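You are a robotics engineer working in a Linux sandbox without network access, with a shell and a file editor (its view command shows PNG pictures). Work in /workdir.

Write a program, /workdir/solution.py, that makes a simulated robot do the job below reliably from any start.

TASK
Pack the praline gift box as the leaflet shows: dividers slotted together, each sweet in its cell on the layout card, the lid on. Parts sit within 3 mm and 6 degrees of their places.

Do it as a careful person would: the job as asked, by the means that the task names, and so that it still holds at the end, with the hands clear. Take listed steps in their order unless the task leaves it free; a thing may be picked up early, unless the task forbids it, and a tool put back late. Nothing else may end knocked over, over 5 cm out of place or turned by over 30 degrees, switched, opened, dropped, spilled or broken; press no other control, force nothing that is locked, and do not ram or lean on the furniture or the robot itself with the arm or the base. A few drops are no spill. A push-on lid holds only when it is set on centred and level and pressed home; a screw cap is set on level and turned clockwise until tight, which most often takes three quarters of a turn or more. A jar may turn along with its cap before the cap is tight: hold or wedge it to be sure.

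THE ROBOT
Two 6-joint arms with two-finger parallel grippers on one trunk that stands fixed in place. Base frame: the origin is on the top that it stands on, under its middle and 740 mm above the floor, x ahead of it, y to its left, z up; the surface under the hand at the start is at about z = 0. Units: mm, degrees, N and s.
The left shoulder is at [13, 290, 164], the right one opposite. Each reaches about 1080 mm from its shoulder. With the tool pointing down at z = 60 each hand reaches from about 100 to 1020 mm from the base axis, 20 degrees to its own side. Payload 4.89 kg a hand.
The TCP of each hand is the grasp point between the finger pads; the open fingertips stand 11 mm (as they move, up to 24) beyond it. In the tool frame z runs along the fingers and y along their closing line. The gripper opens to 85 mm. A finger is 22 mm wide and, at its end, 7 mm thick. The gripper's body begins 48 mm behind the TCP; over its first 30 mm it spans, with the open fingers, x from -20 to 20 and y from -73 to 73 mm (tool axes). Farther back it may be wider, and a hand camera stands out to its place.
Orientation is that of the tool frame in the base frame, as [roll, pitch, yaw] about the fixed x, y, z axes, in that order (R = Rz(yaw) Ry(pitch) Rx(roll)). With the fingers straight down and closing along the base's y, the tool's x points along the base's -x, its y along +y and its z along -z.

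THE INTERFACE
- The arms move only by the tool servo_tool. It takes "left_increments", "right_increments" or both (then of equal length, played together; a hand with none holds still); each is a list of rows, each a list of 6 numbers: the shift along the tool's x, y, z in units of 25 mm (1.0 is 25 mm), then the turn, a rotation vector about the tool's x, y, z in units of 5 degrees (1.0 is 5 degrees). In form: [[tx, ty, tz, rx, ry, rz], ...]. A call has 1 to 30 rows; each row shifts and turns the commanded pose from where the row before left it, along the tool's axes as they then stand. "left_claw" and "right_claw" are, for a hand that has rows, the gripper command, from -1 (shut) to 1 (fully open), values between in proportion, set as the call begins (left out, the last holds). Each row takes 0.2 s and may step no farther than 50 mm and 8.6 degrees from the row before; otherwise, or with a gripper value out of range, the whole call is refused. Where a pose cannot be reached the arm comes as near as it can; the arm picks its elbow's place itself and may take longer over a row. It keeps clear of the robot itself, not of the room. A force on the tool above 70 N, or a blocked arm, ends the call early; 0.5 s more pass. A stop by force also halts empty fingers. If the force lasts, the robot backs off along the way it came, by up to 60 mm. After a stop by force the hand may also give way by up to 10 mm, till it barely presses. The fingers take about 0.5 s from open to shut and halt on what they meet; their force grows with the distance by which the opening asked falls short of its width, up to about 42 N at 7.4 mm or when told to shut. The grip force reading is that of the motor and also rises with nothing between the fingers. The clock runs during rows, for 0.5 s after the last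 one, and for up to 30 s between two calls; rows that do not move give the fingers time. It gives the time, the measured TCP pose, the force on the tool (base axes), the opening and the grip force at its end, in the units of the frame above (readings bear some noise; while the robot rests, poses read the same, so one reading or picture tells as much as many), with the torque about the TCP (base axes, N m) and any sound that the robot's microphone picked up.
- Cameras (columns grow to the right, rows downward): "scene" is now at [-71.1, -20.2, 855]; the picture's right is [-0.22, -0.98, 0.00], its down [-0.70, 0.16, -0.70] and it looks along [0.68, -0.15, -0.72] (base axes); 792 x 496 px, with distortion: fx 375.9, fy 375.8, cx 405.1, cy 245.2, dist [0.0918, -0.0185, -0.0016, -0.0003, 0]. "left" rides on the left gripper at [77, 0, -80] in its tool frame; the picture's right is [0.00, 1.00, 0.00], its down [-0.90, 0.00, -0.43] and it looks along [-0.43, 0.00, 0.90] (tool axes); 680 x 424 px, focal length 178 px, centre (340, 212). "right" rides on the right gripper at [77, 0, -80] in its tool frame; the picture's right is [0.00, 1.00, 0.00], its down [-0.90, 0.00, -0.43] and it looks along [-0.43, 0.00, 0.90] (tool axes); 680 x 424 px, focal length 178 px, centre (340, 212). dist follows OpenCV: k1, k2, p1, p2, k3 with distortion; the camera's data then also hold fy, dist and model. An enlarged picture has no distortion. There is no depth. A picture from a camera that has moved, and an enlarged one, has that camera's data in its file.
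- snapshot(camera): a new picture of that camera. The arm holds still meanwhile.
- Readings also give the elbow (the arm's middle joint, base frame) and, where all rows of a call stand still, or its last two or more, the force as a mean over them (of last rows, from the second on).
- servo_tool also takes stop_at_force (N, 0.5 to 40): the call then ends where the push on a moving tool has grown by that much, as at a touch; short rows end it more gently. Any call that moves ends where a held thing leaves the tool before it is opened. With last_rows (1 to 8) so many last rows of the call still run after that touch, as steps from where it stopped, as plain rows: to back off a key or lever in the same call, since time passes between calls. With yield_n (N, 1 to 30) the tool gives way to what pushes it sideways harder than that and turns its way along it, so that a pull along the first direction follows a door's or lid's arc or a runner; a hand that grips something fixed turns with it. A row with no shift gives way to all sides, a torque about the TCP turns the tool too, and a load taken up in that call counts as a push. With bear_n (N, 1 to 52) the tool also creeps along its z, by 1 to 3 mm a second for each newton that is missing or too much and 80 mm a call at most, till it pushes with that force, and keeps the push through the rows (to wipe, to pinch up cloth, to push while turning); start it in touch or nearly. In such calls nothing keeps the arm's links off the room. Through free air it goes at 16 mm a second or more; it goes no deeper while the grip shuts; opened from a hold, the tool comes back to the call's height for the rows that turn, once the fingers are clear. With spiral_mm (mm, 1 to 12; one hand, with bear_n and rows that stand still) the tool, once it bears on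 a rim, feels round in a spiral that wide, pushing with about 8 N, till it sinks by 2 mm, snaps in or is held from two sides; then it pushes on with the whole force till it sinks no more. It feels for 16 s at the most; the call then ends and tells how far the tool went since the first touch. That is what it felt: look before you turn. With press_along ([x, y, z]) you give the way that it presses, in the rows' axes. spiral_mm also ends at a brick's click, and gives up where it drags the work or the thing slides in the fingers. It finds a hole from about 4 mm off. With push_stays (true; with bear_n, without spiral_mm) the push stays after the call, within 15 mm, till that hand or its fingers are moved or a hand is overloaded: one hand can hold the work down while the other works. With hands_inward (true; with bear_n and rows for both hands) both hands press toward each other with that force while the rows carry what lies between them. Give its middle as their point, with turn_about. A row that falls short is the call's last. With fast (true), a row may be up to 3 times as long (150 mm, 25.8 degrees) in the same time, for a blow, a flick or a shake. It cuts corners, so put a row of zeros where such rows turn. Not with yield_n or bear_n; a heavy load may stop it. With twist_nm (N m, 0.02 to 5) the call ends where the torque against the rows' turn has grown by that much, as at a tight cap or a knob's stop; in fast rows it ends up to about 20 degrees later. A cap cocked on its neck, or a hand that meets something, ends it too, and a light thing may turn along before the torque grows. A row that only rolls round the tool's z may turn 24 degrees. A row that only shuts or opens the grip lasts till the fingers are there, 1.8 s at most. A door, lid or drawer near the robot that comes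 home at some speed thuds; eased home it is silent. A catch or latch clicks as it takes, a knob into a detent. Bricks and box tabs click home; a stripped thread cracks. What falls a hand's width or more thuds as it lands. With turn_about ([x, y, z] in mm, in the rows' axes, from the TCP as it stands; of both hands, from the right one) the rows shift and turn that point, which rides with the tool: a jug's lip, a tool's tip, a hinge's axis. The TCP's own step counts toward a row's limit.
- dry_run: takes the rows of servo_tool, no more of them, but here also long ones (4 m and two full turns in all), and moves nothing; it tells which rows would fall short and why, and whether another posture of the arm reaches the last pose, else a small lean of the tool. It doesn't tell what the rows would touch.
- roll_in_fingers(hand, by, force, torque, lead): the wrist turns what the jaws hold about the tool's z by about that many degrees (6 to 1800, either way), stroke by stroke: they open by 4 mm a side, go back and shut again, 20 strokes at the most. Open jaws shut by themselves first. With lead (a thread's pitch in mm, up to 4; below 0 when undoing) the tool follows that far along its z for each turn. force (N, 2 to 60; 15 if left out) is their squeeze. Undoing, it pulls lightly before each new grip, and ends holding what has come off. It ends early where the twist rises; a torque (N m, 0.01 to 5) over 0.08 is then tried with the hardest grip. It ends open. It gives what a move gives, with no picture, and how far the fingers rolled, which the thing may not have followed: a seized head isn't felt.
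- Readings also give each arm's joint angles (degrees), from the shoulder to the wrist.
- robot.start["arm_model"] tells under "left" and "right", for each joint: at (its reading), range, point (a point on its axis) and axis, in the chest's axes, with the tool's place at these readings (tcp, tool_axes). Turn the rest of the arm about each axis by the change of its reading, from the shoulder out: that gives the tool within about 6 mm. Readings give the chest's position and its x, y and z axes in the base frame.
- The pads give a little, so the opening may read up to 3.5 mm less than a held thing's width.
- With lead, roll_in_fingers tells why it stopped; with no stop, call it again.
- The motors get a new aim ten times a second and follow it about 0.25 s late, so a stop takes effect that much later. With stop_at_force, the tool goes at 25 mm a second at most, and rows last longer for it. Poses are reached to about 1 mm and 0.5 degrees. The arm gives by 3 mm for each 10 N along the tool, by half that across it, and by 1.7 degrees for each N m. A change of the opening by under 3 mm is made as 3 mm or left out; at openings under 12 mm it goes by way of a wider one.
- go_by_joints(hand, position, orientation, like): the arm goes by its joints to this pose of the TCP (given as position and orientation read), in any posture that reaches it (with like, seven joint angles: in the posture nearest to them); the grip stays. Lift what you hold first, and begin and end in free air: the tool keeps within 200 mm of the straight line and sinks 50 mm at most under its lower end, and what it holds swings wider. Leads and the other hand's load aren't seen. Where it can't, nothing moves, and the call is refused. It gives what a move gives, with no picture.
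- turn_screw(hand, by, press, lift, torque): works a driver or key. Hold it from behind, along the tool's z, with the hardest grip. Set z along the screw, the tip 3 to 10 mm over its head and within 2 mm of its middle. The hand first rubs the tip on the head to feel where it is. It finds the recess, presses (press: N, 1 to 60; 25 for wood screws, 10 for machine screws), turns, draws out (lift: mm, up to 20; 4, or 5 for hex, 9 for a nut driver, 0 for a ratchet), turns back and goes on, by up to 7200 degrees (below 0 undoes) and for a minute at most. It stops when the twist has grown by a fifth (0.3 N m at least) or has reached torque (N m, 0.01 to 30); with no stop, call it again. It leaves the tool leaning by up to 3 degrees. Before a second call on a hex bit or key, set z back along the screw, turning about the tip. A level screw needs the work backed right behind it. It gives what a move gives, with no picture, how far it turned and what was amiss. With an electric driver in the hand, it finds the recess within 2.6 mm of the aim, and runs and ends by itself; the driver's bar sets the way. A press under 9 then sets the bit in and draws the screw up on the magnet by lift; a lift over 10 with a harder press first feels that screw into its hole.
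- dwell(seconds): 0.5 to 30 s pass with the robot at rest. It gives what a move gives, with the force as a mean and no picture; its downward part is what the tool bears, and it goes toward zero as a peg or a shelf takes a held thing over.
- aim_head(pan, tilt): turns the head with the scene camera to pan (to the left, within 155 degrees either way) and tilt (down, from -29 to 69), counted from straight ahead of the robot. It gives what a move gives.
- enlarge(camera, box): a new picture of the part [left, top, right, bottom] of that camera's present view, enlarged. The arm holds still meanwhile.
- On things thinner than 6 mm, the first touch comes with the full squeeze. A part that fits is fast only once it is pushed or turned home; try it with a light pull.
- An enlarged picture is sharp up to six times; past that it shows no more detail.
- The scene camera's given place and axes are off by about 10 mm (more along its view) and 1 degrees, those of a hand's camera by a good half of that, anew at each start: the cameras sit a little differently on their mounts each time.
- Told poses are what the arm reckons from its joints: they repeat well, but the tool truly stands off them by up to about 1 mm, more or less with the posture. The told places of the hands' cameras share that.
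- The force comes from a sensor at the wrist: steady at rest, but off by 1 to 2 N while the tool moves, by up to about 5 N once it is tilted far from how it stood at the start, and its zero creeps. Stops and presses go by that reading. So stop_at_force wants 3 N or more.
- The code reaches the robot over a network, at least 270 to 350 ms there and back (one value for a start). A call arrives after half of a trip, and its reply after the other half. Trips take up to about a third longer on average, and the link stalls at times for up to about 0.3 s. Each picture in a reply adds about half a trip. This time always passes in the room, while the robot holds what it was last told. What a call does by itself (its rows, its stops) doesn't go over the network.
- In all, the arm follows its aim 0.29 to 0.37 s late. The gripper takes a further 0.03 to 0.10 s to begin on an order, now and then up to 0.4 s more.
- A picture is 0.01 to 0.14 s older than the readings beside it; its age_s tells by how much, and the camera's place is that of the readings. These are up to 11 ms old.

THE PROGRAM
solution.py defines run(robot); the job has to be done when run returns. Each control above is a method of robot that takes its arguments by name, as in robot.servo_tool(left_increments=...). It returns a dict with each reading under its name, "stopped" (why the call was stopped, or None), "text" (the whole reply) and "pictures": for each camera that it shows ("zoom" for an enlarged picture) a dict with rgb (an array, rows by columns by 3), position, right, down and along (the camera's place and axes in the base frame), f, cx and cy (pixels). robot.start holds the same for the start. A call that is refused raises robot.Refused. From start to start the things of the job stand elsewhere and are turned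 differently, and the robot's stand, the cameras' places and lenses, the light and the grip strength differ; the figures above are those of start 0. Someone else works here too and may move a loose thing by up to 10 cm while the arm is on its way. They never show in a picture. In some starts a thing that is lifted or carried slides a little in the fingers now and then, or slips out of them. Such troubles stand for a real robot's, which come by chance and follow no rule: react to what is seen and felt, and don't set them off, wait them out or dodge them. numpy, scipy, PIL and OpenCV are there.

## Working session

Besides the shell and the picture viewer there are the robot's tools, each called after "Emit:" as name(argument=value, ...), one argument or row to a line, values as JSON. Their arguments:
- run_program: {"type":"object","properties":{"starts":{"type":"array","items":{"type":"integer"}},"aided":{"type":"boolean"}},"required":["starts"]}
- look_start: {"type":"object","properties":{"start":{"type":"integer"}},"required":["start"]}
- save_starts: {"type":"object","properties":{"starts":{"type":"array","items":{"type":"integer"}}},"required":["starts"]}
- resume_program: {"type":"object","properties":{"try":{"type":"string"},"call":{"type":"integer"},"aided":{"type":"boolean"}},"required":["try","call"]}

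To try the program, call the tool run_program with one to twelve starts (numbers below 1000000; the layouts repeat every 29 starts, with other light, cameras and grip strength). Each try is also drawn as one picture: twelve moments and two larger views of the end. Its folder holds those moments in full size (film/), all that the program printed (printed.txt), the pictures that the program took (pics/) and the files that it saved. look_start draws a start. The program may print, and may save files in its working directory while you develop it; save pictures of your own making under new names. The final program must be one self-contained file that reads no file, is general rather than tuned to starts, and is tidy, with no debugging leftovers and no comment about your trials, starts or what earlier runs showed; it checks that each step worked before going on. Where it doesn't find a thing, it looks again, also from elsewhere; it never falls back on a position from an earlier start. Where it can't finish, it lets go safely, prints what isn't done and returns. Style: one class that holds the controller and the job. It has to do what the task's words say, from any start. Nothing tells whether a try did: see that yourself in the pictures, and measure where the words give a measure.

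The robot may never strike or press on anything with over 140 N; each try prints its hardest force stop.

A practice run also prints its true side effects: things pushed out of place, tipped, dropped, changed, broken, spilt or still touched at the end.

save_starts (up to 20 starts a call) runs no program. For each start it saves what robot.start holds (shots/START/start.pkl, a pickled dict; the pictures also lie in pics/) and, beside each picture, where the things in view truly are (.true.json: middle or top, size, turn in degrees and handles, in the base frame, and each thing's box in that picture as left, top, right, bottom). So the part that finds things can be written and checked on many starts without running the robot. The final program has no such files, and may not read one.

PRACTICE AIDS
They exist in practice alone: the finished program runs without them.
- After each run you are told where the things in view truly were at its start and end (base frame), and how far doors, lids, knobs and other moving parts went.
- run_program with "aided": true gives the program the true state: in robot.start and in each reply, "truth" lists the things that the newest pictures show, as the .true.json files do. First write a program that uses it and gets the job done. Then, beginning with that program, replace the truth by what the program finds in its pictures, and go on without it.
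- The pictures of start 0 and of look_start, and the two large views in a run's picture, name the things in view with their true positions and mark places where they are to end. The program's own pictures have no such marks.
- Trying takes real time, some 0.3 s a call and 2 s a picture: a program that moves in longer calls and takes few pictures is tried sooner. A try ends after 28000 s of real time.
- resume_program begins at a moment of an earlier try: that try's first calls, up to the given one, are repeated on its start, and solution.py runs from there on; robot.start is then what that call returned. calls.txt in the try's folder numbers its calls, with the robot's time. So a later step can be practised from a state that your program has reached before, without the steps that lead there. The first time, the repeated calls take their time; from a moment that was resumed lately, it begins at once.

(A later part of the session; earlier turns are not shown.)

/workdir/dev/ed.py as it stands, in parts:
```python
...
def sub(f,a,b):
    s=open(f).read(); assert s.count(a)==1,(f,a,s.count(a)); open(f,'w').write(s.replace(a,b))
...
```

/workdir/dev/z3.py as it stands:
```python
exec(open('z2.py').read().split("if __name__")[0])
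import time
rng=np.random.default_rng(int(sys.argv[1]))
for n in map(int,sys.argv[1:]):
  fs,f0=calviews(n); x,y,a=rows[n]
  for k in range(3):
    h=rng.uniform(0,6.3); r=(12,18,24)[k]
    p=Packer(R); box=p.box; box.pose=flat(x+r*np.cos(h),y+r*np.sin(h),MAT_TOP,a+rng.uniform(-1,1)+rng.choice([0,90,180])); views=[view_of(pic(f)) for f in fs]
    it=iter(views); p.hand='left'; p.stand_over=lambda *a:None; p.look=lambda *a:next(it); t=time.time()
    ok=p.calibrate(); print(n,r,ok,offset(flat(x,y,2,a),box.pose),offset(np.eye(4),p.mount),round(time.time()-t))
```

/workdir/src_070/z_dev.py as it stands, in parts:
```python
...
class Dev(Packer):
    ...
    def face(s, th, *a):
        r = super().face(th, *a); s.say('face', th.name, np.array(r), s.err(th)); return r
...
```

```bash
cd /workdir; sed -n 470,956p src/d_job.py
```

```text
    def opening(self, thing):
        return thing.width + (12 if thing.soft else 18)

    def best_grip(self, thing):
        """The tool's pose in the thing's frame that leaves most room at both ends, for the arm and the fingers."""
        options, grips = grips_of(thing)
        poses = np.array([raised(end, lift) @ grips for end in (thing.pose, self.goal(thing)) for lift in (0, 45)])
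        room = np.min([clearance(self.hand, each, self.obstacles(thing)) for each in poses], axis=0)
        height = self.relief_without(thing, thing.pose[:3, 3], 100)
        free = sum(sunk(fingers(self.opening(thing), margin, thing.width), poses[0], height).max(1) < 0
                   for margin in (0, 2, 4, 6))
        worth = (np.minimum(room, ROOM) + 5 * free - 0.02 * abs(posture(self.hand, poses[0]).roll)
                 - abs(options) @ [0.15, 0, 0, 0.4] - 100 * (room < LEAST_ROOM) - 100 * (free == 0))
        best = worth.argmax()
        return Bag(pose=grips[best], room=room[best], clear=free[best] > 0 and room[best] >= LEAST_ROOM)

    def slides(self):
        """Ways to slide the lid by a spot near its rim, each with the pose in which the lid trails after it."""
        lid, others = self.lid, self.points(self.known(self.lid))
        others = others[others[:, 2] < lid.height]

        def overlap(pose):
            return (LID_HALF - abs(apply(inv(pose), others)[:, :2])).min(1).max()

        spots = [np.r_[(LID_HALF - 11) * side, LID_TOP] for side in product((-1, 0, 1), repeat=2)]
        spots.sort(key=lambda spot: norm(apply(lid.pose, spot) - shoulder(self.hand)))
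        allowed = max(overlap(lid.pose), 0) + 2
        for spot, heading in product(spots[:3], range(0, 360, 15)):
            pose, start, step = lid.pose, apply(lid.pose, spot), turn([0, 0, heading]) @ [15, 0, 0]
            for end in start + np.arange(1, 10)[:, None] * step:
                swing = np.degrees(np.cross(pose[:3, :3] @ spot, step)[2] / LID_TRAIL ** 2)
                pose = flat(*end, yaw_of(pose) + swing) @ frame(-spot)
                if overlap(pose) > allowed:
                    break
                yield Bag(start=start, end=end, pose=pose)

    def plan_slide(self):
        """The tool's first and last pose for the slide that brings the lid's bow best within reach."""
        obstacles, grips = self.obstacles(self.lid), grips_of(self.lid)[1]
        slides, best = list(self.slides()), Bag(worth=-np.inf)
        for slide in slides:
            room = clearance(self.hand, slide.pose @ grips[::2], obstacles).max()
            slide.worth = min(room, ROOM + 10) - 0.05 * norm(slide.end - slide.start)
        for slide in sorted(slides, key=lambda slide: -slide.worth)[:60]:
            outward = bearing(slide.start - shoulder(self.hand))
            tools = np.array([press(outward + spin, lean) for spin in range(-40, 41, 10) for lean in range(20, 51, 5)])
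            room = np.min([clearance(self.hand, frame(point) @ tools, obstacles)
                           for point in np.linspace(slide.start, slide.end, 4)], axis=0)
            slide.worth += 3 * min(room.max() - 2 * LEAST_ROOM, 0)
            if room.max() > 0 and slide.worth > best.worth:
                best, tool = slide, tools[room.argmax()]
        if best.worth == -np.inf:
            raise Trouble('the lid is out of reach')
        return frame(best.start) @ tool, frame(best.end) @ tool, best.pose

    def draw_in_lid(self):
        """Slides a lid that lies out of reach towards the arm, with the shut fingertips pressed on its top."""
        first, last, pose = self.plan_slide()
        self.travel(raised(first, 25), 0)
        if not self.measure(self.lid, [self.look(self.points([self.lid]))], 0):
            raise Trouble('the lid has moved')
        self.drag(first, last, 4)
        self.lid.pose = pose

    def drag(self, first, last, force):
        """Sets the shut fingertips down at the first pose, and draws them to the last while they press."""
        self.go(raised(first, 7), 10)
        self.lower(11, 1, 3)
        way = sweep(self.hand, self.aim, frame((last - first)[:3, 3]) @ self.aim, 5)
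        self.follow([self.aim] * 3 + way, bear_n=force, press_along=(-self.aim[2, :3]).tolist())
        self.aim = self.pose()
        self.withdraw()

    def holding(self, thing):
        halted = self.reading('finger_gap') > max(self.asked_gap + 0.5, 0.6 * thing.width)
        return halted and self.reading('grip_force') > 2.5

    def reach_for(self, thing, grip, opening):
        """Brings the open fingers down round the thing, to the grip's pose in its frame."""
        over = self.points([thing])[:, 2].max() + 18 - fingertips(thing.pose @ grip)
        self.travel(raised(thing.pose @ grip, over), opening)
        view = self.look(self.points([thing]))
        if slant(thing.pose) < UPRIGHT and not self.measure(thing, [view], 0):
            raise Trouble(f'the {thing.name} has moved')
        self.settle(raised(thing.pose @ grip, over - 12), (1, 0.4, 1, 9, 9, 0.5))
        depth = self.pose()[2, 3] - (thing.pose @ grip)[2, 3]
        if self.lower(depth, 3) < depth - 2:
            raise Trouble(f'the fingers met something over the {thing.name}')

    def squeeze(self, thing, width):
        self.grip(width - SWEET_SQUEEZE if thing.soft else 0)

    def lift(self, thing, in_hand):
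        if not self.holding(thing):
            raise Trouble(f'the fingers missed the {thing.name}')
        thing.in_hand, self.held = in_hand, thing
        self.rise(12, 4)

    def pick(self, thing, views):
        if thing.key and not thing.fallen and self.face(thing, views, (0, 180)).max() < 0.4:
            raise Trouble(f'could not see the notches of the {thing.name}')
        grip = self.best_grip(thing)
        if not grip.clear:
            raise Trouble(f'the {thing.name} is out of reach')
        self.reach_for(thing, grip.pose, self.opening(thing))
        self.squeeze(thing, thing.width)
        self.lift(thing, inv(grip.pose @ twist(offset(thing.pose @ grip.pose, self.pose()) * (X + Z + PITCH))))

    def measure_held(self, view):
        """Notes how the held thing now sits in the fingers."""
        thing, tool = self.held, self.pose()
        if not self.holding(thing):
            raise Trouble(f'the {thing.name} slipped out')
        moves, spans = (np.eye(6), (5, 1.5)) if thing is self.lid else (Y[None], None)
        result = fit([view], moved(thing.in_hand, thing.parts), tool, moves, spans, self.bodies(thing), CREAM)
        if result.support > BORNE_OUT:
            thing.in_hand = inv(tool) @ result.pose @ thing.in_hand

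    def align(self, thing, height):
        """Brings the held thing to the height over its place, until a picture shows it there."""
        leeway = np.array([0.7, 0.7, 1.5, 9, 9, 9] if thing.soft else [0.5, 0.4, 1.5, 9, 9, 0.3])
        for attempt in range(8):
            view = self.look(self.points([self.box]))
            if thing is not self.lid and not self.measure(self.box, [view], 3):
                return False
            self.measure_held(view)
            tool = raised(self.goal(thing), height) @ inv(thing.in_hand)
            if (abs(offset(tool, self.pose())) < leeway * (1 + attempt / 8)).all():
                break
            self.settle(tool, 0.8 * leeway)
        return True

    def set_down(self, thing, goal, drop=0):
        """Lowers the held thing to the goal, or to the drop height over it, and lets go if it came that far."""
        depth = (self.pose() @ thing.in_hand - goal)[2, 3] - drop
        left = depth - self.lower(depth + (0 if drop else 3), 1, 6)
        if thing in self.dividers and 2 < left < 9:
            left -= self.lower(left + 3, 1, FIRM_PUSH)
        if left > 3:
            self.rise(depth - left, 4)
            if thing in self.dividers and left > 17:
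                raise Trouble(f'the {thing.name} has slid in the fingers')
            return False
        thing.pose, thing.fallen = goal, False
        self.release(thing.width + (5 if thing.soft else 13))
        return True

    def release(self, gap):
        self.held = None
        self.grip(gap)
        self.withdraw()

    def check_box_beside_lid(self, height):
        """Measures the box with the held lid drawn aside, as it hides the box once it is over it."""
        tool = raised(self.goal(self.lid), height) @ inv(self.lid.in_hand)
        self.travel(frame(-45 * unit(tool[:3, 0] * [1, 1, 0])) @ tool)
        if not self.measure(self.box, [self.look(self.points([self.box]))], 3):
            self.locate(self.box)

    def place(self, thing):
        entry = 23 if thing in self.dividers else 29
        for _ in range(3):
            if thing is self.lid:
                self.check_box_beside_lid(entry + 10)
            tool = self.goal(thing) @ inv(thing.in_hand)
            self.travel(raised(tool, entry))
            drop = self.box.pose[2, 3] + DIVIDER_TOP + 1 - fingertips(tool) if thing.soft else 0
            if not self.align(thing, entry):
                self.locate(self.box)
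            elif self.set_down(thing, self.goal(thing), drop):
                return
        raise Trouble(f'the {thing.name} did not go all the way down')

    def in_place(self, thing):
        """Whether the thing is in its place, as far as pictures resolve the turn and the height of a small sweet."""
        error = offset(self.goal(thing), thing.pose)
        turned, high = abs(error[5]) - np.degrees(0.6 / thing.radius), abs(error[2]) - 1.5 * thing.soft
        return norm(error[:2]) < 2.5 and high < 3 and turned < 5 and slant(thing.pose) < 4

    # ------------------------------------------------------------ setting up what has fallen

    def plan_rescue(self, thing):
        """The grip on a thing that lies anyhow from which it can be stood nearest to upright, if there is any."""
        middle, obstacles, plans = apply(thing.pose, thing.patches.middle), self.everything(thing), []
        height = self.relief_without(thing, middle, 130)
        shifts = (0, -0.3, 0.3, -0.6, 0.6, -0.85, 0.85) if thing.radius > 20 else (0,)
        for axis, width in closing_axes(thing):
            closing = thing.pose[:3, :3] @ axis
            if abs(closing[2]) > 0.7:
                continue
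            tilt = turn(np.degrees(np.arcsin(closing[2])) * unit(np.cross(UP, closing)))
            squared = about(middle, tilt[None])[0] @ thing.pose        # as the pads will turn it
            spread = max(np.ptp(apply(thing.pose, thing.core) @ unit(closing * [1, 1, 0])), width)
            for shift, lean, spare in product(shifts, range(LEANS[0], LEANS[1] + 1, 5), (12, 4)):
                tool = hold(0, 0, 0, bearing(closing) - 90, lean)
                tool[:3, 3] = middle + shift * thing.radius * squared[:3, 0] - (FINGERTIP - 3) * tool[:3, 2]
                tool = raised(tool, max(sunk(fingers(spread + spare, 0, width), tool[None], height).max() + 0.7, 0))
                in_hand = inv(tool) @ squared
                sure = bite(thing, in_hand, 1.5)
                if sure.share > 0 and sure.narrowing < min(3.5, width):
                    rank = min([stance.rank for stance in stances(thing, in_hand)], default=np.inf)
                    worth = 10 * np.log(sure.share) + 0.5 * spare - 15 * abs(shift) - 0.1 * abs(lean) - 100 * rank
                    plans.append(Bag(tool=tool, in_hand=in_hand, opening=spread + spare, width=width, worth=worth))
        return self.best_plan(plans, obstacles)

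    def best_plan(self, plans, obstacles):
        """The plan of most worth among those whose tool pose the arm can take."""
        plans = [plan for plan in plans if plan.worth > -np.inf]
        rooms = clearance(self.hand, [plan.tool for plan in plans], obstacles) if plans else []
        for plan, room in zip(plans, rooms):
            plan.worth += min(room, ROOM) if room > LEAST_ROOM else -np.inf
        for plan in sorted(plans, key=lambda plan: -plan.worth)[:30]:
            if plan.worth > -np.inf and self.way_to(plan.tool).room > 0:
                return plan
        return None

    def take_by_edges(self, thing):
        """Takes a divider that lies flat by its long edges, or first pushes it to where the fingers reach under them.

        The fingertips keep off the ground, as they would otherwise wedge on the divider. Where they can't reach
        under it, the grip is unsure, and every third try is left to the rake.
        """
        height, plans = self.relief_without(thing, thing.pose[:3, 3], 300), []
        liking_for_depth = self.random.uniform(30, 70)
        for along, aside, yaw in product(np.linspace(-1, 1, 17) * thing.radius, (0, -1.2, 1.2), (0, 180)):
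            tool = edge_grip(thing, along, aside, yaw)
            depth = min(-sunk(fingers(CELL_GAP, 0, thing.height), tool[None], height).max(), 4)
            deep, balanced = depth > 0.8, abs(along) < PAD_HALF_WIDTH - 2
            if depth > -0.8:
                worth = liking_for_depth * deep + 50 * balanced - 0.2 * abs(along) - 8 * abs(aside)
                plans.append(Bag(tool=raised(tool, 0.6 - depth), deep=deep, balanced=balanced,
                                 worth=worth - 0.01 * abs(offset(self.aim, tool)[5])))
        plan = self.best_plan(plans, self.everything(thing))
        if not (plan and plan.deep and plan.balanced) and self.push_along(thing, height, 1.2):
            return True
        if not plan:
            return self.push_along(thing, height, -0.7)
        if not plan.deep and thing.tries % 3 == 0:
            return False
        self.reach_for(thing, inv(thing.pose) @ plan.tool, CELL_GAP)
        self.grip(EDGE_GRIP)
        self.lift(thing, inv(plan.tool) @ thing.pose)
        if plan.balanced:
            self.topple(thing)
        return True

    def plan_push(self, thing, height, depth):
        """The shortest push along a flat divider after which the fingers reach this deep under its middle.

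        Its rear end has to stay on what it lies on, so that it can tip over an edge but not fall off.
        """
        middle, across, plans = apply(thing.pose, thing.patches.middle), thing.pose[:3, 2], []
        spine, obstacles = thing.core[abs(thing.core[:, 2] - thing.height / 2) < 7], self.everything(thing)
        for ahead, aside, yaw in product((thing.pose[:3, 0], -thing.pose[:3, 0]), (0, -5, 5), (0, 180)):
            rear = middle - thing.radius * ahead
            tool = hold(*(rear - (PAD_HALF_WIDTH + 5) * ahead + aside * across - 0.3 * UP), bearing(ahead) + yaw)
            shifts = np.array([frame(far * unit(ahead * [1, 1, 0])) for far in range(5, 180, 5)])
            blocked = np.maximum(sunk(spine, shifts @ raised(thing.pose, 0.8), height).max(1),
                                 sunk(fingers(0), shifts @ tool, height).max(1)) > 0
            borne = sunk(rear + 10 * ahead + np.outer((-8, 8), across), shifts, height).min(1) > -2
            depths = -sunk(fingers(CELL_GAP, 3), shifts @ edge_grip(thing), height).max(1)
            for k in np.flatnonzero((depths > depth) & borne & ~np.maximum.accumulate(blocked))[:1]:
                stroke = shifts[k, :3, 3] + 5 * ahead * [1, 1, 0]
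                if clearance(self.hand, [frame(stroke) @ tool], obstacles)[0] > LEAST_ROOM:
                    worth = -2 * k - 4 * abs(aside) - 0.01 * abs(offset(self.aim, tool)[5])
                    plans.append(Bag(tool=tool, stroke=stroke, pose=shifts[k] @ thing.pose, worth=worth))
        return self.best_plan(plans, obstacles)

    def push_along(self, thing, height, depth):
        """Pushes a flat divider by its end with the shut fingers, if there is a push that helps."""
        plan = self.plan_push(thing, height, depth)
        if plan:
            self.travel(raised(plan.tool, 20), 0)
            self.look(self.points([thing]))
            self.go(raised(plan.tool, 8), 10)
            if self.lower(self.pose()[2, 3] - plan.tool[2, 3], 2, 3) > 6:
                self.follow(sweep(self.hand, self.aim, frame(plan.stroke) @ self.aim, 5), stop_at_force=5)
                thing.pose = plan.pose
            self.withdraw()
        return plan

    def topple(self, thing):
        """Points the hand upward and opens it a little, so that the divider falls flat on the lower finger."""
        outward, plans = bearing(self.aim[:3, 3] - shoulder(self.hand)), []
        for far, z, spin, roll in product((0, 100, 200, 300), range(260, 500, 60), range(-60, 61, 20), (90, 270)):
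            tool = (flat(*self.aim[:2, 3], z, outward) @ flat(far, 0, 0, spin)
                    @ frame(rotation=turn([0, 75, 0])) @ flat(0, 0, 0, roll))
            if (tool @ thing.in_hand)[2, 2] > 0:
                plans.append(Bag(tool=tool, worth=-0.05 * (far + z + abs(spin))))
        plan = self.best_plan(plans, self.obstacles())
        if not plan or not self.holding(thing):
            raise Trouble(f'could not turn the {thing.name} up')
        self.travel(plan.tool)
        self.follow([self.aim] * 5, CELL_GAP - 1)
        self.grip(0)
        fall = turn(90 * np.cross(UP, thing.in_hand[:3, 2]))
        thing.in_hand = frame((thing.in_hand[0, 3], 0, FINGERTIP - 0.5), fall @ thing.in_hand[:3, :3])

    def take_from_cell(self, thing):
        """Centres a praline in its cell by a pinch over the dividers, and then takes it as deep as the fingers fit."""
        local = inv(self.box.pose) @ thing.pose
        middle = apply(local, thing.patches.middle)
        cell = min(CELLS, key=lambda cell: norm(middle[:2] - cell))
        if thing not in self.pralines or abs(middle[:2] - cell).max() > 10 or middle[2] > DIVIDER_TOP:
            return None
        plans = []
        for yaw in range(0, 360, 90):
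            tool = hold(*cell, DIVIDER_TOP + 0.7, yaw)
            worth = abs((middle[:2] - cell) @ tool[:2, 1]) - 30 * abs(local[:3, 2] @ tool[:3, 1])
            plans.append(Bag(tool=self.box.pose @ tool, worth=worth))
        plan = self.best_plan(plans, self.obstacles())
        if plan:
            self.reach_for(thing, inv(thing.pose) @ plan.tool, 44)
            astray = (plan.tool[:3, 3] - apply(thing.pose, thing.patches.middle)) @ plan.tool[:3, 1]
            thing.pose = frame(astray * plan.tool[:3, 1]) @ thing.pose
            in_hand = inv(self.pose()) @ thing.pose
            self.squeeze(thing, pinched_width(thing, in_hand, thing.width))
            if not self.holding(thing):
                self.grip(CELL_GAP)
                self.lower(5, 1, 3)
                in_hand = inv(self.pose()) @ thing.pose
                self.squeeze(thing, min(pinched_width(thing, in_hand, thing.width), CELL_GAP))
            self.lift(thing, in_hand)
        return plan

    def way_out(self, thing, height):
        """The shift that brings a thing onto the most even ground without its running into anything."""
        points, best = apply(thing.pose, thing.core[:300]), Bag(cost=np.inf)
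        points[:, 2] = np.maximum(points[:, 2], height(points)) + 2.5
        for heading in yaw_of(self.box.pose) + np.arange(0, 360, 30):
            shifts = np.array([frame(turn([0, 0, heading]) @ [far, 0, 0]) for far in range(6, 46, 3)])
            blocked = np.maximum.accumulate((sunk(points, shifts, height) > 0).mean(1) > 0.01)
            ground = sunk(widened(points * [1, 1, 0], 14), shifts, height)
            uneven = (abs(ground - np.median(ground, axis=1)[:, None]) > 1.5).mean(1)
            lengthwise = abs(unit(shifts[0, :3, 3]) @ thing.pose[:3, 0]) * (thing.radius > 20)
            costs = uneven + blocked + 0.1 * (lengthwise + self.random.random()) + 0.001 * np.arange(len(shifts))
            if costs.min() < best.cost:
                best = Bag(cost=costs.min(), shift=shifts[costs.argmin(), :3, 3])
        return best.shift

    def rake(self, thing):
        """Draws a thing that the fingers can't get round towards the open; it follows their shut tips half way."""
        middle, points = apply(thing.pose, thing.patches.middle), apply(thing.pose, thing.core[:300])
        height, plans = self.relief_without(thing, middle, 150), []
        shift = self.way_out(thing, height)
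        for spot, yaw in product(points[:100], yaw_of(thing.pose) + np.arange(0, 360, 90)):
            under = norm(points[:, :2] - spot[:2], axis=1) < 6
            tool, strokes = hold(*spot[:2], points[under, 2].max(), yaw), np.linspace(0, min(2, 36 / norm(shift)), 7)
            clear = sunk(fingers(0), np.array([frame(k * shift) @ tool for k in strokes]), height).max(1) < 0
            stroke = strokes[np.cumprod(clear).sum() - 1] * shift
            if clear[:3].all():
                worth = norm(stroke) - norm((spot + stroke / 4 - middle)[:2]) - 0.01 * abs(offset(self.aim, tool)[5])
                plans.append(Bag(tool=tool, stroke=stroke, worth=worth))
        plan = self.best_plan(plans, self.obstacles())
        if not plan:
            raise Trouble(f'could not get at the {thing.name}')
        self.travel(raised(plan.tool, 12), 0)
        self.look(self.points([thing]))
        self.drag(plan.tool, frame(plan.stroke) @ plan.tool, 6 if thing.soft else 9)
        thing.pose = frame(plan.stroke / 2) @ thing.pose

    def set_up(self, thing):
        """Brings a thing that lies anyhow or is hemmed in one step nearer to standing upright in the open."""
        thing.fallen = True
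        if not thing.soft and abs(thing.pose[2, 1]) > 0.7:
            plan = self.take_by_edges(thing)
        elif plan := self.plan_rescue(thing):
            self.reach_for(thing, inv(thing.pose) @ plan.tool, plan.opening)
            self.squeeze(thing, pinched_width(thing, plan.in_hand, plan.width))
            self.lift(thing, plan.in_hand)
        else:
            plan = self.take_from_cell(thing)
        if plan:
            self.let_go()
        else:
            self.rake(thing)

    def free_spots(self, thing, standing, margin):
        """Poses on the mat, the board and the rack that leave this margin round the standing thing, nearest first."""
        height = self.relief_without(thing, self.box.pose[:3, 3], 400)
        foot, grid = apply(standing, thing.core[:80]) * [1, 1, 0], range(-105, 106, 15)
        spots = np.array([base.pose @ flat(x, y, base.height, yaw) for base in (self.mat, self.board, self.rack)
                          for x, y, yaw in product(grid, grid, range(0, 360, 30))])
        spots = spots[abs(sunk(foot, spots, height)).max(1) < 0.8]
        spots = spots[sunk(widened(foot, margin), spots, height).max(1, initial=0) < 0.8]
        return spots[np.argsort(norm((spots - self.aim)[:, :2, 3], axis=1))[:1000]]

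    def resting_place(self, thing):
        """The tool's pose that stands the held thing on a free spot nearby, where it can be taken again."""
        obstacles = self.everything(thing)
        for stance, margin in product(stances(thing, thing.in_hand), (26, 16, 4)):
            standing = stance.tool @ thing.in_hand
            spots = self.free_spots(thing, standing, margin)
            if thing.soft and slant(standing) > 45:
                next_grips = [hold(0, 0, 2, bearing(standing[:, 2]) + 180 * (lean > 0), lean) for lean in (-30, 60)]
            else:
                next_grips = [hold(0, 0, thing.grips[0][1], yaw) for yaw in (0, 180)]
            if len(spots):
                rooms = np.max([clearance(self.hand, spots @ grip, obstacles) for grip in next_grips], axis=0)
                plans = [Bag(tool=raised(tool, 6), worth=min(room, ROOM) - norm(offset(self.aim, tool)) / 12)
                         for tool, room in zip(spots @ stance.tool, rooms) if room > LEAST_ROOM]
                if plan := self.best_plan(plans, obstacles):
                    return plan.tool
        return None

    def let_go(self):
        """Puts down what the hand still holds, and draws the hand up. A divider is pressed square as it lands."""
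        thing = self.held
        if thing is None:
            return self.release(self.reading('finger_gap') + 10)
        tool = self.resting_place(thing) if self.holding(thing) else None
        if tool is not None:
            self.follow(self.way_to(raised(tool, 6)).poses)
        if self.holding(thing):
            self.lower(self.underside(self.aim) - self.table + 3, 1, FIRM_PUSH if thing in self.dividers else 4)
        thing.pose, thing.fallen = self.pose() @ thing.in_hand, thing is not self.lid
        if not self.holding(thing):
            thing.pose = flat(*thing.pose[:2, 3], self.table + thing.foot, yaw_of(thing.pose))
        self.release(self.reading('finger_gap') + (12 if thing.soft else 26))

    # ------------------------------------------------------------ packing

    def left_to_pack(self):
        return [thing for thing in self.to_pack if thing not in self.packed]

    def confirm(self, thing):
        """Measures the thing, and counts it as packed if it is in its place."""
        views = self.locate(thing)
        if self.in_place(thing):
            self.packed.append(thing)
        return views

    def ready_for_lid(self):
        """Looks over all that is packed, and more closely at whatever seems out of place."""
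        views = self.locate(self.box)
        for thing in list(self.packed):
            if not (self.measure(thing, views, 3) and self.in_place(thing)):
                self.packed.remove(thing)
                self.confirm(thing)
        return self.left_to_pack() == [self.lid]

    def advance(self, thing):
        """Takes the next step that brings a thing to its place."""
        views = self.confirm(thing)
        if thing in self.packed:
            return
        grip = self.best_grip(thing)
        if thing is not self.lid and not (grip.clear and slant(thing.pose) < UPRIGHT):
            self.set_up(thing)
        elif thing is self.lid and grip.room < 1.5 * LEAST_ROOM:
            self.draw_in_lid()
        elif thing is self.lid and norm(offset(self.box.pose, thing.pose)[:2]) < LID_HALF.sum():
            self.pick(thing, views)         # it sits askew, and may have shifted what is under it
            self.let_go()
        elif thing is not self.lid or self.ready_for_lid():
            self.pick(thing, views)
            self.place(thing)

    def work_on(self, thing):
        thing.tries += 1
        if thing.tries > TRIES:
            raise Trouble(f'the {thing.name} would not go into its place')
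        try:
            self.advance(thing)
        except (Trouble, self.robot.Refused) as trouble:
            print(f'Trying again: {trouble}.')
            thing.fallen = thing is not self.lid
            self.let_go()

    def run(self):
        try:
            self.survey()
            while self.left_to_pack():
                self.work_on(self.left_to_pack()[0])
            self.rise(80)
            print('The box is packed and its lid is on.')
        except (Trouble, self.robot.Refused) as trouble:
            print(f'Gave up: {trouble}. Not packed: {", ".join(thing.name for thing in self.left_to_pack())}.')
        finally:
            if self.held:
                self.let_go()


def run(robot):
    Packer(robot).run()
```

```bash
cd /workdir/dev; cat > e1.py <<'E'
from ed import *
sub(J,"self.face(thing, views, (0, 180)).max() < 0.4:","self.face(thing, views, (0, 180)).max() < 0.2:")
E
python3 e1.py; sed -n 141,158p ../src/c_models.py; cd ..; ./build.sh dev
cd dev; (OMP_NUM_THREADS=1 nohup python3 -u z3.py 211 210 212 213 214 215 216 217 218 219 220 221 > /tmp/a.txt 2>&1 &) ; cat ../src/z_dev.py | head -130
```

```text
def divider(long, place):
    """Long dividers have their notches up, short ones down and towards one end."""
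    half, notches = (61.5, CROSSINGS) if long else (45, [y - SHORT_MIDDLE for y in GUIDES[::-1]])
    back, middle, bevel, mouth = (0, 10, 18, 20) if long else (20, 10, 2, 0)
    parts = [block((-half, half), (-1, 1), (back, middle), GOLD)]
    for start, end in zip([-half - 1.35, *notches], [*notches, half + 1.35]):
        teeth = [(x, y, z) for z, gap in (((back + middle) / 2, 1.35), (bevel, 1.35), (mouth, 2.45)) for y in (-1, 1)
                 for x in (start + (gap if start > -half else 1.35), end - (gap if end < half else 1.35))]
        parts.append(solid(teeth, GOLD))
    holes = [block((x - 1.35, x + 1.35), (-1.1, 1.1), (6, 10), DARK) for x in notches]
    grips = [0] if long else [np.mean(notches), np.mean(notches) + 42]
    tips = [(side * x, 0, 19) for side in (-1, 1) for x in half + np.linspace(-14, 14, 40)]
    return thing_of(('long' if long else 'short') + ' divider', parts, SLATE, 180, 1.5, RACK_SLOT, 5, (), tips, 0.55,
                    place=place, symmetry=180 if long else 360, key=None if long else holes, width=2,
                    standpoints=(-75, 75), grips=[(x, 10, yaw) for x in grips for yaw in (0, 180)])


def sweet(name, parts, symmetry=None, width=27, grip_yaws=range(0, 360, 30), domed=False):
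2031 solution.py


# ================================================================ dev harness
import pickle, time, traceback
np.set_printoptions(precision=2, suppress=True, linewidth=200)
ALIAS = {'box': 'gift box', 'lid': 'ribboned lid', 'leaflet': 'praline leaflet'}
_fit = fit
LAST = {}


def fit(*a, **k):
    r = _fit(*a, **k); LAST['fit'] = r; LAST.setdefault('all', []).append(r); return r


_search = search


def search(*a, **k):
    r = _search(*a, **k); LAST['search'] = r[0]; return r


_anyhow = search_anyhow


def search_anyhow(v, th, c, r, *a):
    f = _anyhow(v, th, c, r, *a); LAST['dev'].say('anyhow', len(v), r, f'{f.likeness:.2f}', apply(f.pose, th.patches.middle).round()); return f


class Spy:
    def __init__(s, robot, dev): s.r, s.d, s.start, s.Refused, s.n = robot, dev, robot.start, robot.Refused, 0
    def __getattr__(s, name):
        def call(**k):
            r = getattr(s.r, name)(**k); s.n += 1; s.clock = r.get('clock', 0) or getattr(s, 'clock', 0)
            s.d.note(r)
            if r.get('stopped') and 'as much as was asked' not in r['stopped']: s.d.say('STOP', r['stopped'])
            if name in ('snapshot', 'enlarge'):
                p = r['pictures']['zoom' if name == 'enlarge' else k['camera']]
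                fr = [f.name for f in traceback.extract_stack()[:-1] if f.name not in ('look', 'picture', '<genexpr>', '<listcomp>')]
                s.d.log.append(dict(tag=fr[-1], stack=fr[-4:], n=s.n, pic=p, cam=k['camera'], hand=s.d.hand, pose=s.d.pose(), mount=s.d.mount, gap=s.d.reading('finger_gap'),
                                    truth=r.get('truth'), cur=s.d.cur, table=s.d.table, held=(s.d.held.in_hand if s.d.held else None), poses=[(t.name, t.pose.copy()) for t in s.d.known()], idx=[k for k, t in enumerate(s.d.dividers) if t is getattr(s.d, 'th', None)]))
            return r
        return call


class Dev(Packer):
    def __init__(s, robot):
        s.log, s.truth, s.cur, s.lines = [], {}, '', []
        super().__init__(Spy(robot, s)); s.note(robot.start)
    def say(s, *a): s.lines.append(f'[{s.robot.n} #{len(s.log)}] ' + ' '.join(map(str, a)))
    def note(s, r):
        T = r.get('truth') or []
        for n in set(t['name'] for t in T): s.truth[n] = [t for t in T if t['name'] == n]
    def err(s, th, pose=None):
        pose = th.pose if pose is None else pose
        c = s.truth.get(ALIAS.get(th.name, th.name))
        if not c or pose is None: return ''
        def tp(t):
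            P = flat(*t['centre'][:2], t['foot_top_z'][0], t['yaw'])
            return P @ frame((0, -t['size'][1] / 2, 0)) if th.height > 100 else P
        t = min(c, key=lambda t: norm(tp(t)[:2, 3] - pose[:2, 3])); e = offset(tp(t), pose); e[5] = wrap(e[5], getattr(th, 'symmetry', 360) or 1e-3)
        return f"err {e[[0, 1, 2, 5]].round(1)}" + (f" TILT {t['tilt']}" if t['tilt'] else '')
    def candidates(s, view, th, c, r, n):
        f = super().candidates(view, th, c, r, n); s.say('spot' if n > 3 else '  recog', th.name, '; '.join(f'{g.likeness:.2f}+{getattr(g, "worth", 0) - g.likeness:.2f} ' + s.err(th, g.pose) for g in f[:2 if n > 3 else 1])); return f
    def measure(s, th, views, *a, **k):
        before = th.pose; LAST['all'] = []; ok = super().measure(th, views, *a, **k); f = max([r for r in LAST['all'] if len(r.outlines) == len(views)] or [LAST['fit']], key=lambda r: r.support)
        s.say('measure', th.name, len(views), ok, f'{f.support:.2f}', 'moved', offset(before, f.pose)[[0, 1, 2, 5]].round(1), s.err(th, f.pose), f'slant {slant(f.pose):.1f}' if len(views) > 1 else ''); return ok
    def face(s, th, *a):
        r = super().face(th, *a); s.say('face', th.name, np.array(r), s.err(th)); return r
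    def calibrate(s):
        r = super().calibrate(); s.say('mount', offset(np.eye(4), s.mount), 'table', round(s.table, 2)); return r
    def plan_slide(s):
        a, b, p = super().plan_slide(); s.say('NOTE slide', (b - a)[:2, 3].round(), 'swing', round(yaw_of(p) - yaw_of(s.lid.pose))); return a, b, p
    def find_fallen(s, th):
        v = super().find_fallen(th); s.say('NOTE found' if v else 'NOTE NOT FOUND', s.where(th), s.true(th)); return v
    def where(s, th): return f"{apply(inv(s.box.pose) @ th.pose, th.patches.middle).round()} slant {slant(th.pose):.0f}"
    def true(s, th):
        c = s.truth.get(th.name); m = apply(th.pose, th.patches.middle)
        if not c: return ''
        t = min(c, key=lambda t: norm(m - t['centre'])); return f"(true {t['tilt']} off {norm(m - t['centre']):.1f})"
    def plan_rescue(s, th):
        p = super().plan_rescue(th)
        s.say('NOTE rescue', *([] if not p else [f"lean {bearing([-p.tool[2, 2], p.tool[2, 0]]):.0f} open {p.opening:.0f} w {p.width:.1f} bite {bite(th, p.in_hand).share:.2f} worth {p.worth:.0f}"])); return p
    def take_by_edges(s, th): s.say('NOTE edges'); return super().take_by_edges(th)
    def plan_push(s, th, h, d):
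        p = super().plan_push(th, h, d); s.say('NOTE push', d, None if not p else p.stroke[:2].round()); return p
    def topple(s, th): s.say('NOTE topple', th.in_hand[:3, 3].round(1)); return super().topple(th)
    def take_from_cell(s, th): s.say('NOTE cell'); return super().take_from_cell(th)
    def drag(s, a, b, f): s.say('NOTE drag', (b - a)[:2, 3].round()); return super().drag(a, b, f)
    def resting_place(s, th):
        T = super().resting_place(th)
        s.say('NOTE rest', *([] if T is None else [apply(inv(s.box.pose) @ T @ th.in_hand, th.patches.middle).round(), f"slant {slant(T @ th.in_hand):.0f} lean {bearing([-T[2, 2], T[2, 0]]):.0f}"])); return T
    def grip(s, gap):
        g0 = s.reading('finger_gap'); super().grip(gap)
        if gap < g0 and (gap < 1 or s.reading('grip_force') > 0.25): s.say('gap', round(gap, 1), '->', s.reading('finger_gap'), s.reading('grip_force'))
    def lower(s, depth, *a):
        d = super().lower(depth, *a); s.say('lower', round(depth, 1), '->', round(d, 1), s.reading('force')); return d
    def measure_held(s, view):
        th = s.held; b = th.in_hand; e0 = s.err(th, s.pose() @ b); super().measure_held(view); f = LAST['fit']
        d = f.pose @ b; d = np.r_[apply(inv(s.pose()), d[:3, 3]) - b[:3, 3], offset(s.pose(), f.pose)[3:]]
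        s.say('inhand', s.reading('finger_gap'), s.reading('grip_force'), f'{f.support:.2f} slid', d.round(1), s.err(th, s.pose() @ th.in_hand))
    def set_down(s, th, goal, *a):
        s.say('set_down off', offset(goal, s.pose() @ th.in_hand).round(1)); return super().set_down(th, goal, *a)
    def in_place(s, th):
        r = super().in_place(th); e = offset(s.goal(th), th.pose)[[0, 1, 2, 5]]; pass
        if norm(e[:2]) < 30: s.say('IN PLACE', th.name, r, e.round(1))
        return r
    def follow(s, poses, *a, **k):
        r = super().follow(poses, *a, **k)
        if r == 'the arm fell short': s.say('SHORT', offset(poses[-1], s.pose()).round(), s.reading('joint angles'), s.state['text'][:300].replace('\n', ' '))
        return r
    def let_go(s):
        e = traceback.format_exc().strip().split('\n')[-1]
        if 'NoneType: None' not in e: s.say('LET GO', e)
        super().let_go()
    def work_on(s, th):
        if getattr(s, 'th', None) is not th: s.cur = th.name; s.th = th; s.say('=====', th.name)
        super().work_on(th)


def run(robot):
    d = LAST['dev'] = Dev(robot); t0 = time.time()
    try: d.run()
    finally:
        open('trace.txt', 'w').write('\n'.join(d.lines) + '\n')
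        for l in d.log: l['pic'] = dict(l['pic'], rgb=None, png=cv2.imencode('.jpg', l['pic']['rgb'][..., ::-1], [1, 97, cv2.IMWRITE_JPEG_SAMPLING_FACTOR, cv2.IMWRITE_JPEG_SAMPLING_FACTOR_444])[1])
        pickle.dump(d.log, open('log.pkl', 'wb')); print('calls', d.robot.n, 'pics', len(d.log), 'cpu', round(time.process_time()), 'wall', round(time.time() - t0))
```

Emit:
run_program(
  starts=[211,212,221],
  aided=true,
)

```text
start 211: the program ran to its end; ended at 659 s after 336 calls; force stops 0; side effects: none; picture: runs/071_start211/film.png
truly, at the start (base frame, mm): gift box middle [759.0, -203.0, 11.0], turned 86.0 degrees; long divider middle [728.0, -415.0, 15.0], turned 90.0 degrees; short divider middle [816.0, -415.0, 15.0], turned 90.0 degrees; long divider middle [684.0, -415.0, 15.0], turned 90.0 degrees; short divider middle [772.0, -415.0, 15.0], turned 90.0 degrees; dark praline middle [687.0, 25.0, 16.0], turned 83.0 degrees; white praline middle [729.0, -17.0, 15.0], turned 92.0 degrees; raspberry praline middle [702.0, 95.0, 16.0], turned 79.0 degrees; pistachio praline middle [750.0, 87.0, 15.0], turned 90.0 degrees; foiled praline middle [687.0, -40.0, 16.0], turned 93.0 degrees; blueberry praline middle [745.0, 38.0, 15.0], turned 102.0 degrees; marzipan bar middle [793.0, 36.0, 15.0], turned 92.0 degrees; ribboned lid middle [836.0, -619.0, 26.0], turned 96.0 degrees; praline leaflet middle [504.0, -55.0, 133.0], turned 97.0 degrees; layout card middle [488.0, -534.0, 89.0], turned 70.0 degrees
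truly, at the end (base frame, mm): gift box middle [759.0, -203.0, 11.0], turned 86.0 degrees; long divider middle [741.0, -203.0, 16.0], turned 86.0 degrees; short divider middle [744.0, -224.0, 16.0], turned 176.0 degrees; long divider middle [783.0, -205.0, 16.0], turned 86.0 degrees; short divider middle [747.0, -182.0, 16.0], turned 176.0 degrees; dark praline middle [718.0, -243.0, 19.0], turned 76.0 degrees; white praline middle [721.0, -202.0, 18.0], turned 87.0 degrees; raspberry praline middle [723.0, -159.0, 19.0], turned 75.0 degrees; pistachio praline middle [760.0, -245.0, 18.0], turned 92.0 degrees; foiled praline middle [762.0, -203.0, 19.0], turned 93.0 degrees; blueberry praline middle [765.0, -162.0, 18.0], turned 83.0 degrees; marzipan bar middle [804.0, -206.0, 18.0], turned 86.0 degrees; ribboned lid middle [759.0, -203.0, 32.0], turned 87.0 degrees; praline leaflet middle [504.0, -55.0, 133.0], turned 97.0 degrees; layout card middle [488.0, -534.0, 89.0], turned 70.0 degrees
The box is packed and its lid is on.
calls 336 pics 126 cpu 107 wall 874

start 212: the program ran to its end; ended at 174 s after 63 calls; force stops 0; side effects: none; picture: runs/071_start212/film.png
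truly, at the start (base frame, mm): gift box middle [743.0, 387.0, 11.0], turned 142.0 degrees; long divider middle [879.0, 221.0, 15.0], turned 135.0 degrees; short divider middle [941.0, 283.0, 15.0], turned 135.0 degrees; long divider middle [848.0, 190.0, 15.0], turned 135.0 degrees; short divider middle [910.0, 252.0, 15.0], turned 135.0 degrees; dark praline middle [533.0, 512.0, 16.0], turned 132.0 degrees; white praline middle [611.0, 514.0, 15.0], turned 137.0 degrees; raspberry praline middle [497.0, 559.0, 16.0], turned 132.0 degrees; pistachio praline middle [530.0, 599.0, 15.0], turned 138.0 degrees; foiled praline middle [572.0, 473.0, 16.0], turned 143.0 degrees; blueberry praline middle [561.0, 557.0, 15.0], turned 134.0 degrees; marzipan bar middle [616.0, 585.0, 15.0], turned 135.0 degrees; ribboned lid middle [1086.0, 149.0, 26.0], turned 118.0 degrees; praline leaflet middle [460.0, 351.0, 133.0], turned 137.0 degrees; layout card middle [795.0, -9.0, 89.0], turned 155.0 degrees
truly, at the end (base frame, mm): gift box middle [743.0, 387.0, 11.0], turned 142.0 degrees; long divider middle [879.0, 221.0, 15.0], turned 135.0 degrees; short divider middle [941.0, 283.0, 15.0], turned 135.0 degrees; long divider middle [848.0, 190.0, 15.0], turned 135.0 degrees; short divider middle [910.0, 252.0, 15.0], turned 135.0 degrees; dark praline middle [533.0, 512.0, 16.0], turned 132.0 degrees; white praline middle [611.0, 514.0, 15.0], turned 137.0 degrees; raspberry praline middle [497.0, 559.0, 16.0], turned 132.0 degrees; pistachio praline middle [530.0, 599.0, 15.0], turned 138.0 degrees; foiled praline middle [572.0, 473.0, 16.0], turned 143.0 degrees; blueberry praline middle [561.0, 557.0, 15.0], turned 134.0 degrees; marzipan bar middle [616.0, 585.0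, 15.0], turned 135.0 degrees; ribboned lid middle [1086.0, 149.0, 26.0], turned 118.0 degrees; layout card middle [795.0, -9.0, 89.0], turned 155.0 degrees; stamp body middle [530.0, -601.0, 37.0], turned -45.0 degrees; praline leaflet middle [460.0, 351.0, 133.0], turned 137.0 degrees
Gave up: could not read the layout card. Not packed: long divider, long divider, short divider, short divider, raspberry praline, pistachio praline, blueberry praline, dark praline, foiled praline, white praline, marzipan bar, lid.
calls 63 pics 38 cpu 82 wall 263

start 221: the program ran to its end; ended at 752 s after 375 calls; force stops 0; side effects: none; picture: runs/071_start221/film.png
truly, at the start (base frame, mm): gift box middle [744.0, 400.0, 11.0], turned 141.0 degrees; long divider middle [879.0, 221.0, 15.0], turned 135.0 degrees; short divider middle [941.0, 283.0, 15.0], turned 135.0 degrees; long divider middle [848.0, 190.0, 15.0], turned 135.0 degrees; short divider middle [910.0, 252.0, 15.0], turned 135.0 degrees; dark praline middle [523.0, 515.0, 16.0], turned 133.0 degrees; white praline middle [610.0, 504.0, 15.0], turned 127.0 degrees; raspberry praline middle [497.0, 549.0, 16.0], turned 132.0 degrees; pistachio praline middle [522.0, 588.0, 15.0], turned 143.0 degrees; foiled praline middle [582.0, 465.0, 16.0], turned 152.0 degrees; blueberry praline middle [581.0, 556.0, 15.0], turned 130.0 degrees; marzipan bar middle [613.0, 597.0, 15.0], turned 132.0 degrees; ribboned lid middle [1048.0, 141.0, 26.0], turned 133.0 degrees; praline leaflet middle [441.0, 367.0, 133.0], turned 135.0 degrees; layout card middle [853.0, 30.0, 89.0], turned 149.0 degrees
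truly, at the end (base frame, mm): gift box middle [744.0, 400.0, 11.0], turned 141.0 degrees; long divider middle [733.0, 386.0, 16.0], turned 141.0 degrees; short divider middle [752.0, 376.0, 16.0], turned -128.0 degrees; long divider middle [759.0, 418.0, 16.0], turned 141.0 degrees; short divider middle [719.0, 402.0, 16.0], turned -129.0 degrees; dark praline middle [753.0, 342.0, 19.0], turned 133.0 degrees; white praline middle [721.0, 369.0, 18.0], turned 142.0 degrees; raspberry praline middle [687.0, 395.0, 19.0], turned 130.0 degrees; pistachio praline middle [780.0, 376.0, 18.0], turned 146.0 degrees; foiled praline middle [746.0, 401.0, 19.0], turned 149.0 degrees; blueberry praline middle [713.0, 428.0, 18.0], turned 144.0 degrees; marzipan bar middle [771.0, 434.0, 18.0], turned 141.0 degrees; ribboned lid middle [744.0, 399.0, 32.0], turned 141.0 degrees; layout card middle [853.0, 30.0, 89.0], turned 149.0 degrees; praline leaflet middle [441.0, 367.0, 133.0], turned 135.0 degrees; stamp body middle [530.0, -601.0, 37.0], turned -45.0 degrees
Trying again: stopped in row 7 (left hand): the held thing left the tool; the commanded pose is now the measured one.
The box is packed and its lid is on.
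calls 375 pics 136 cpu 122 wall 944
```

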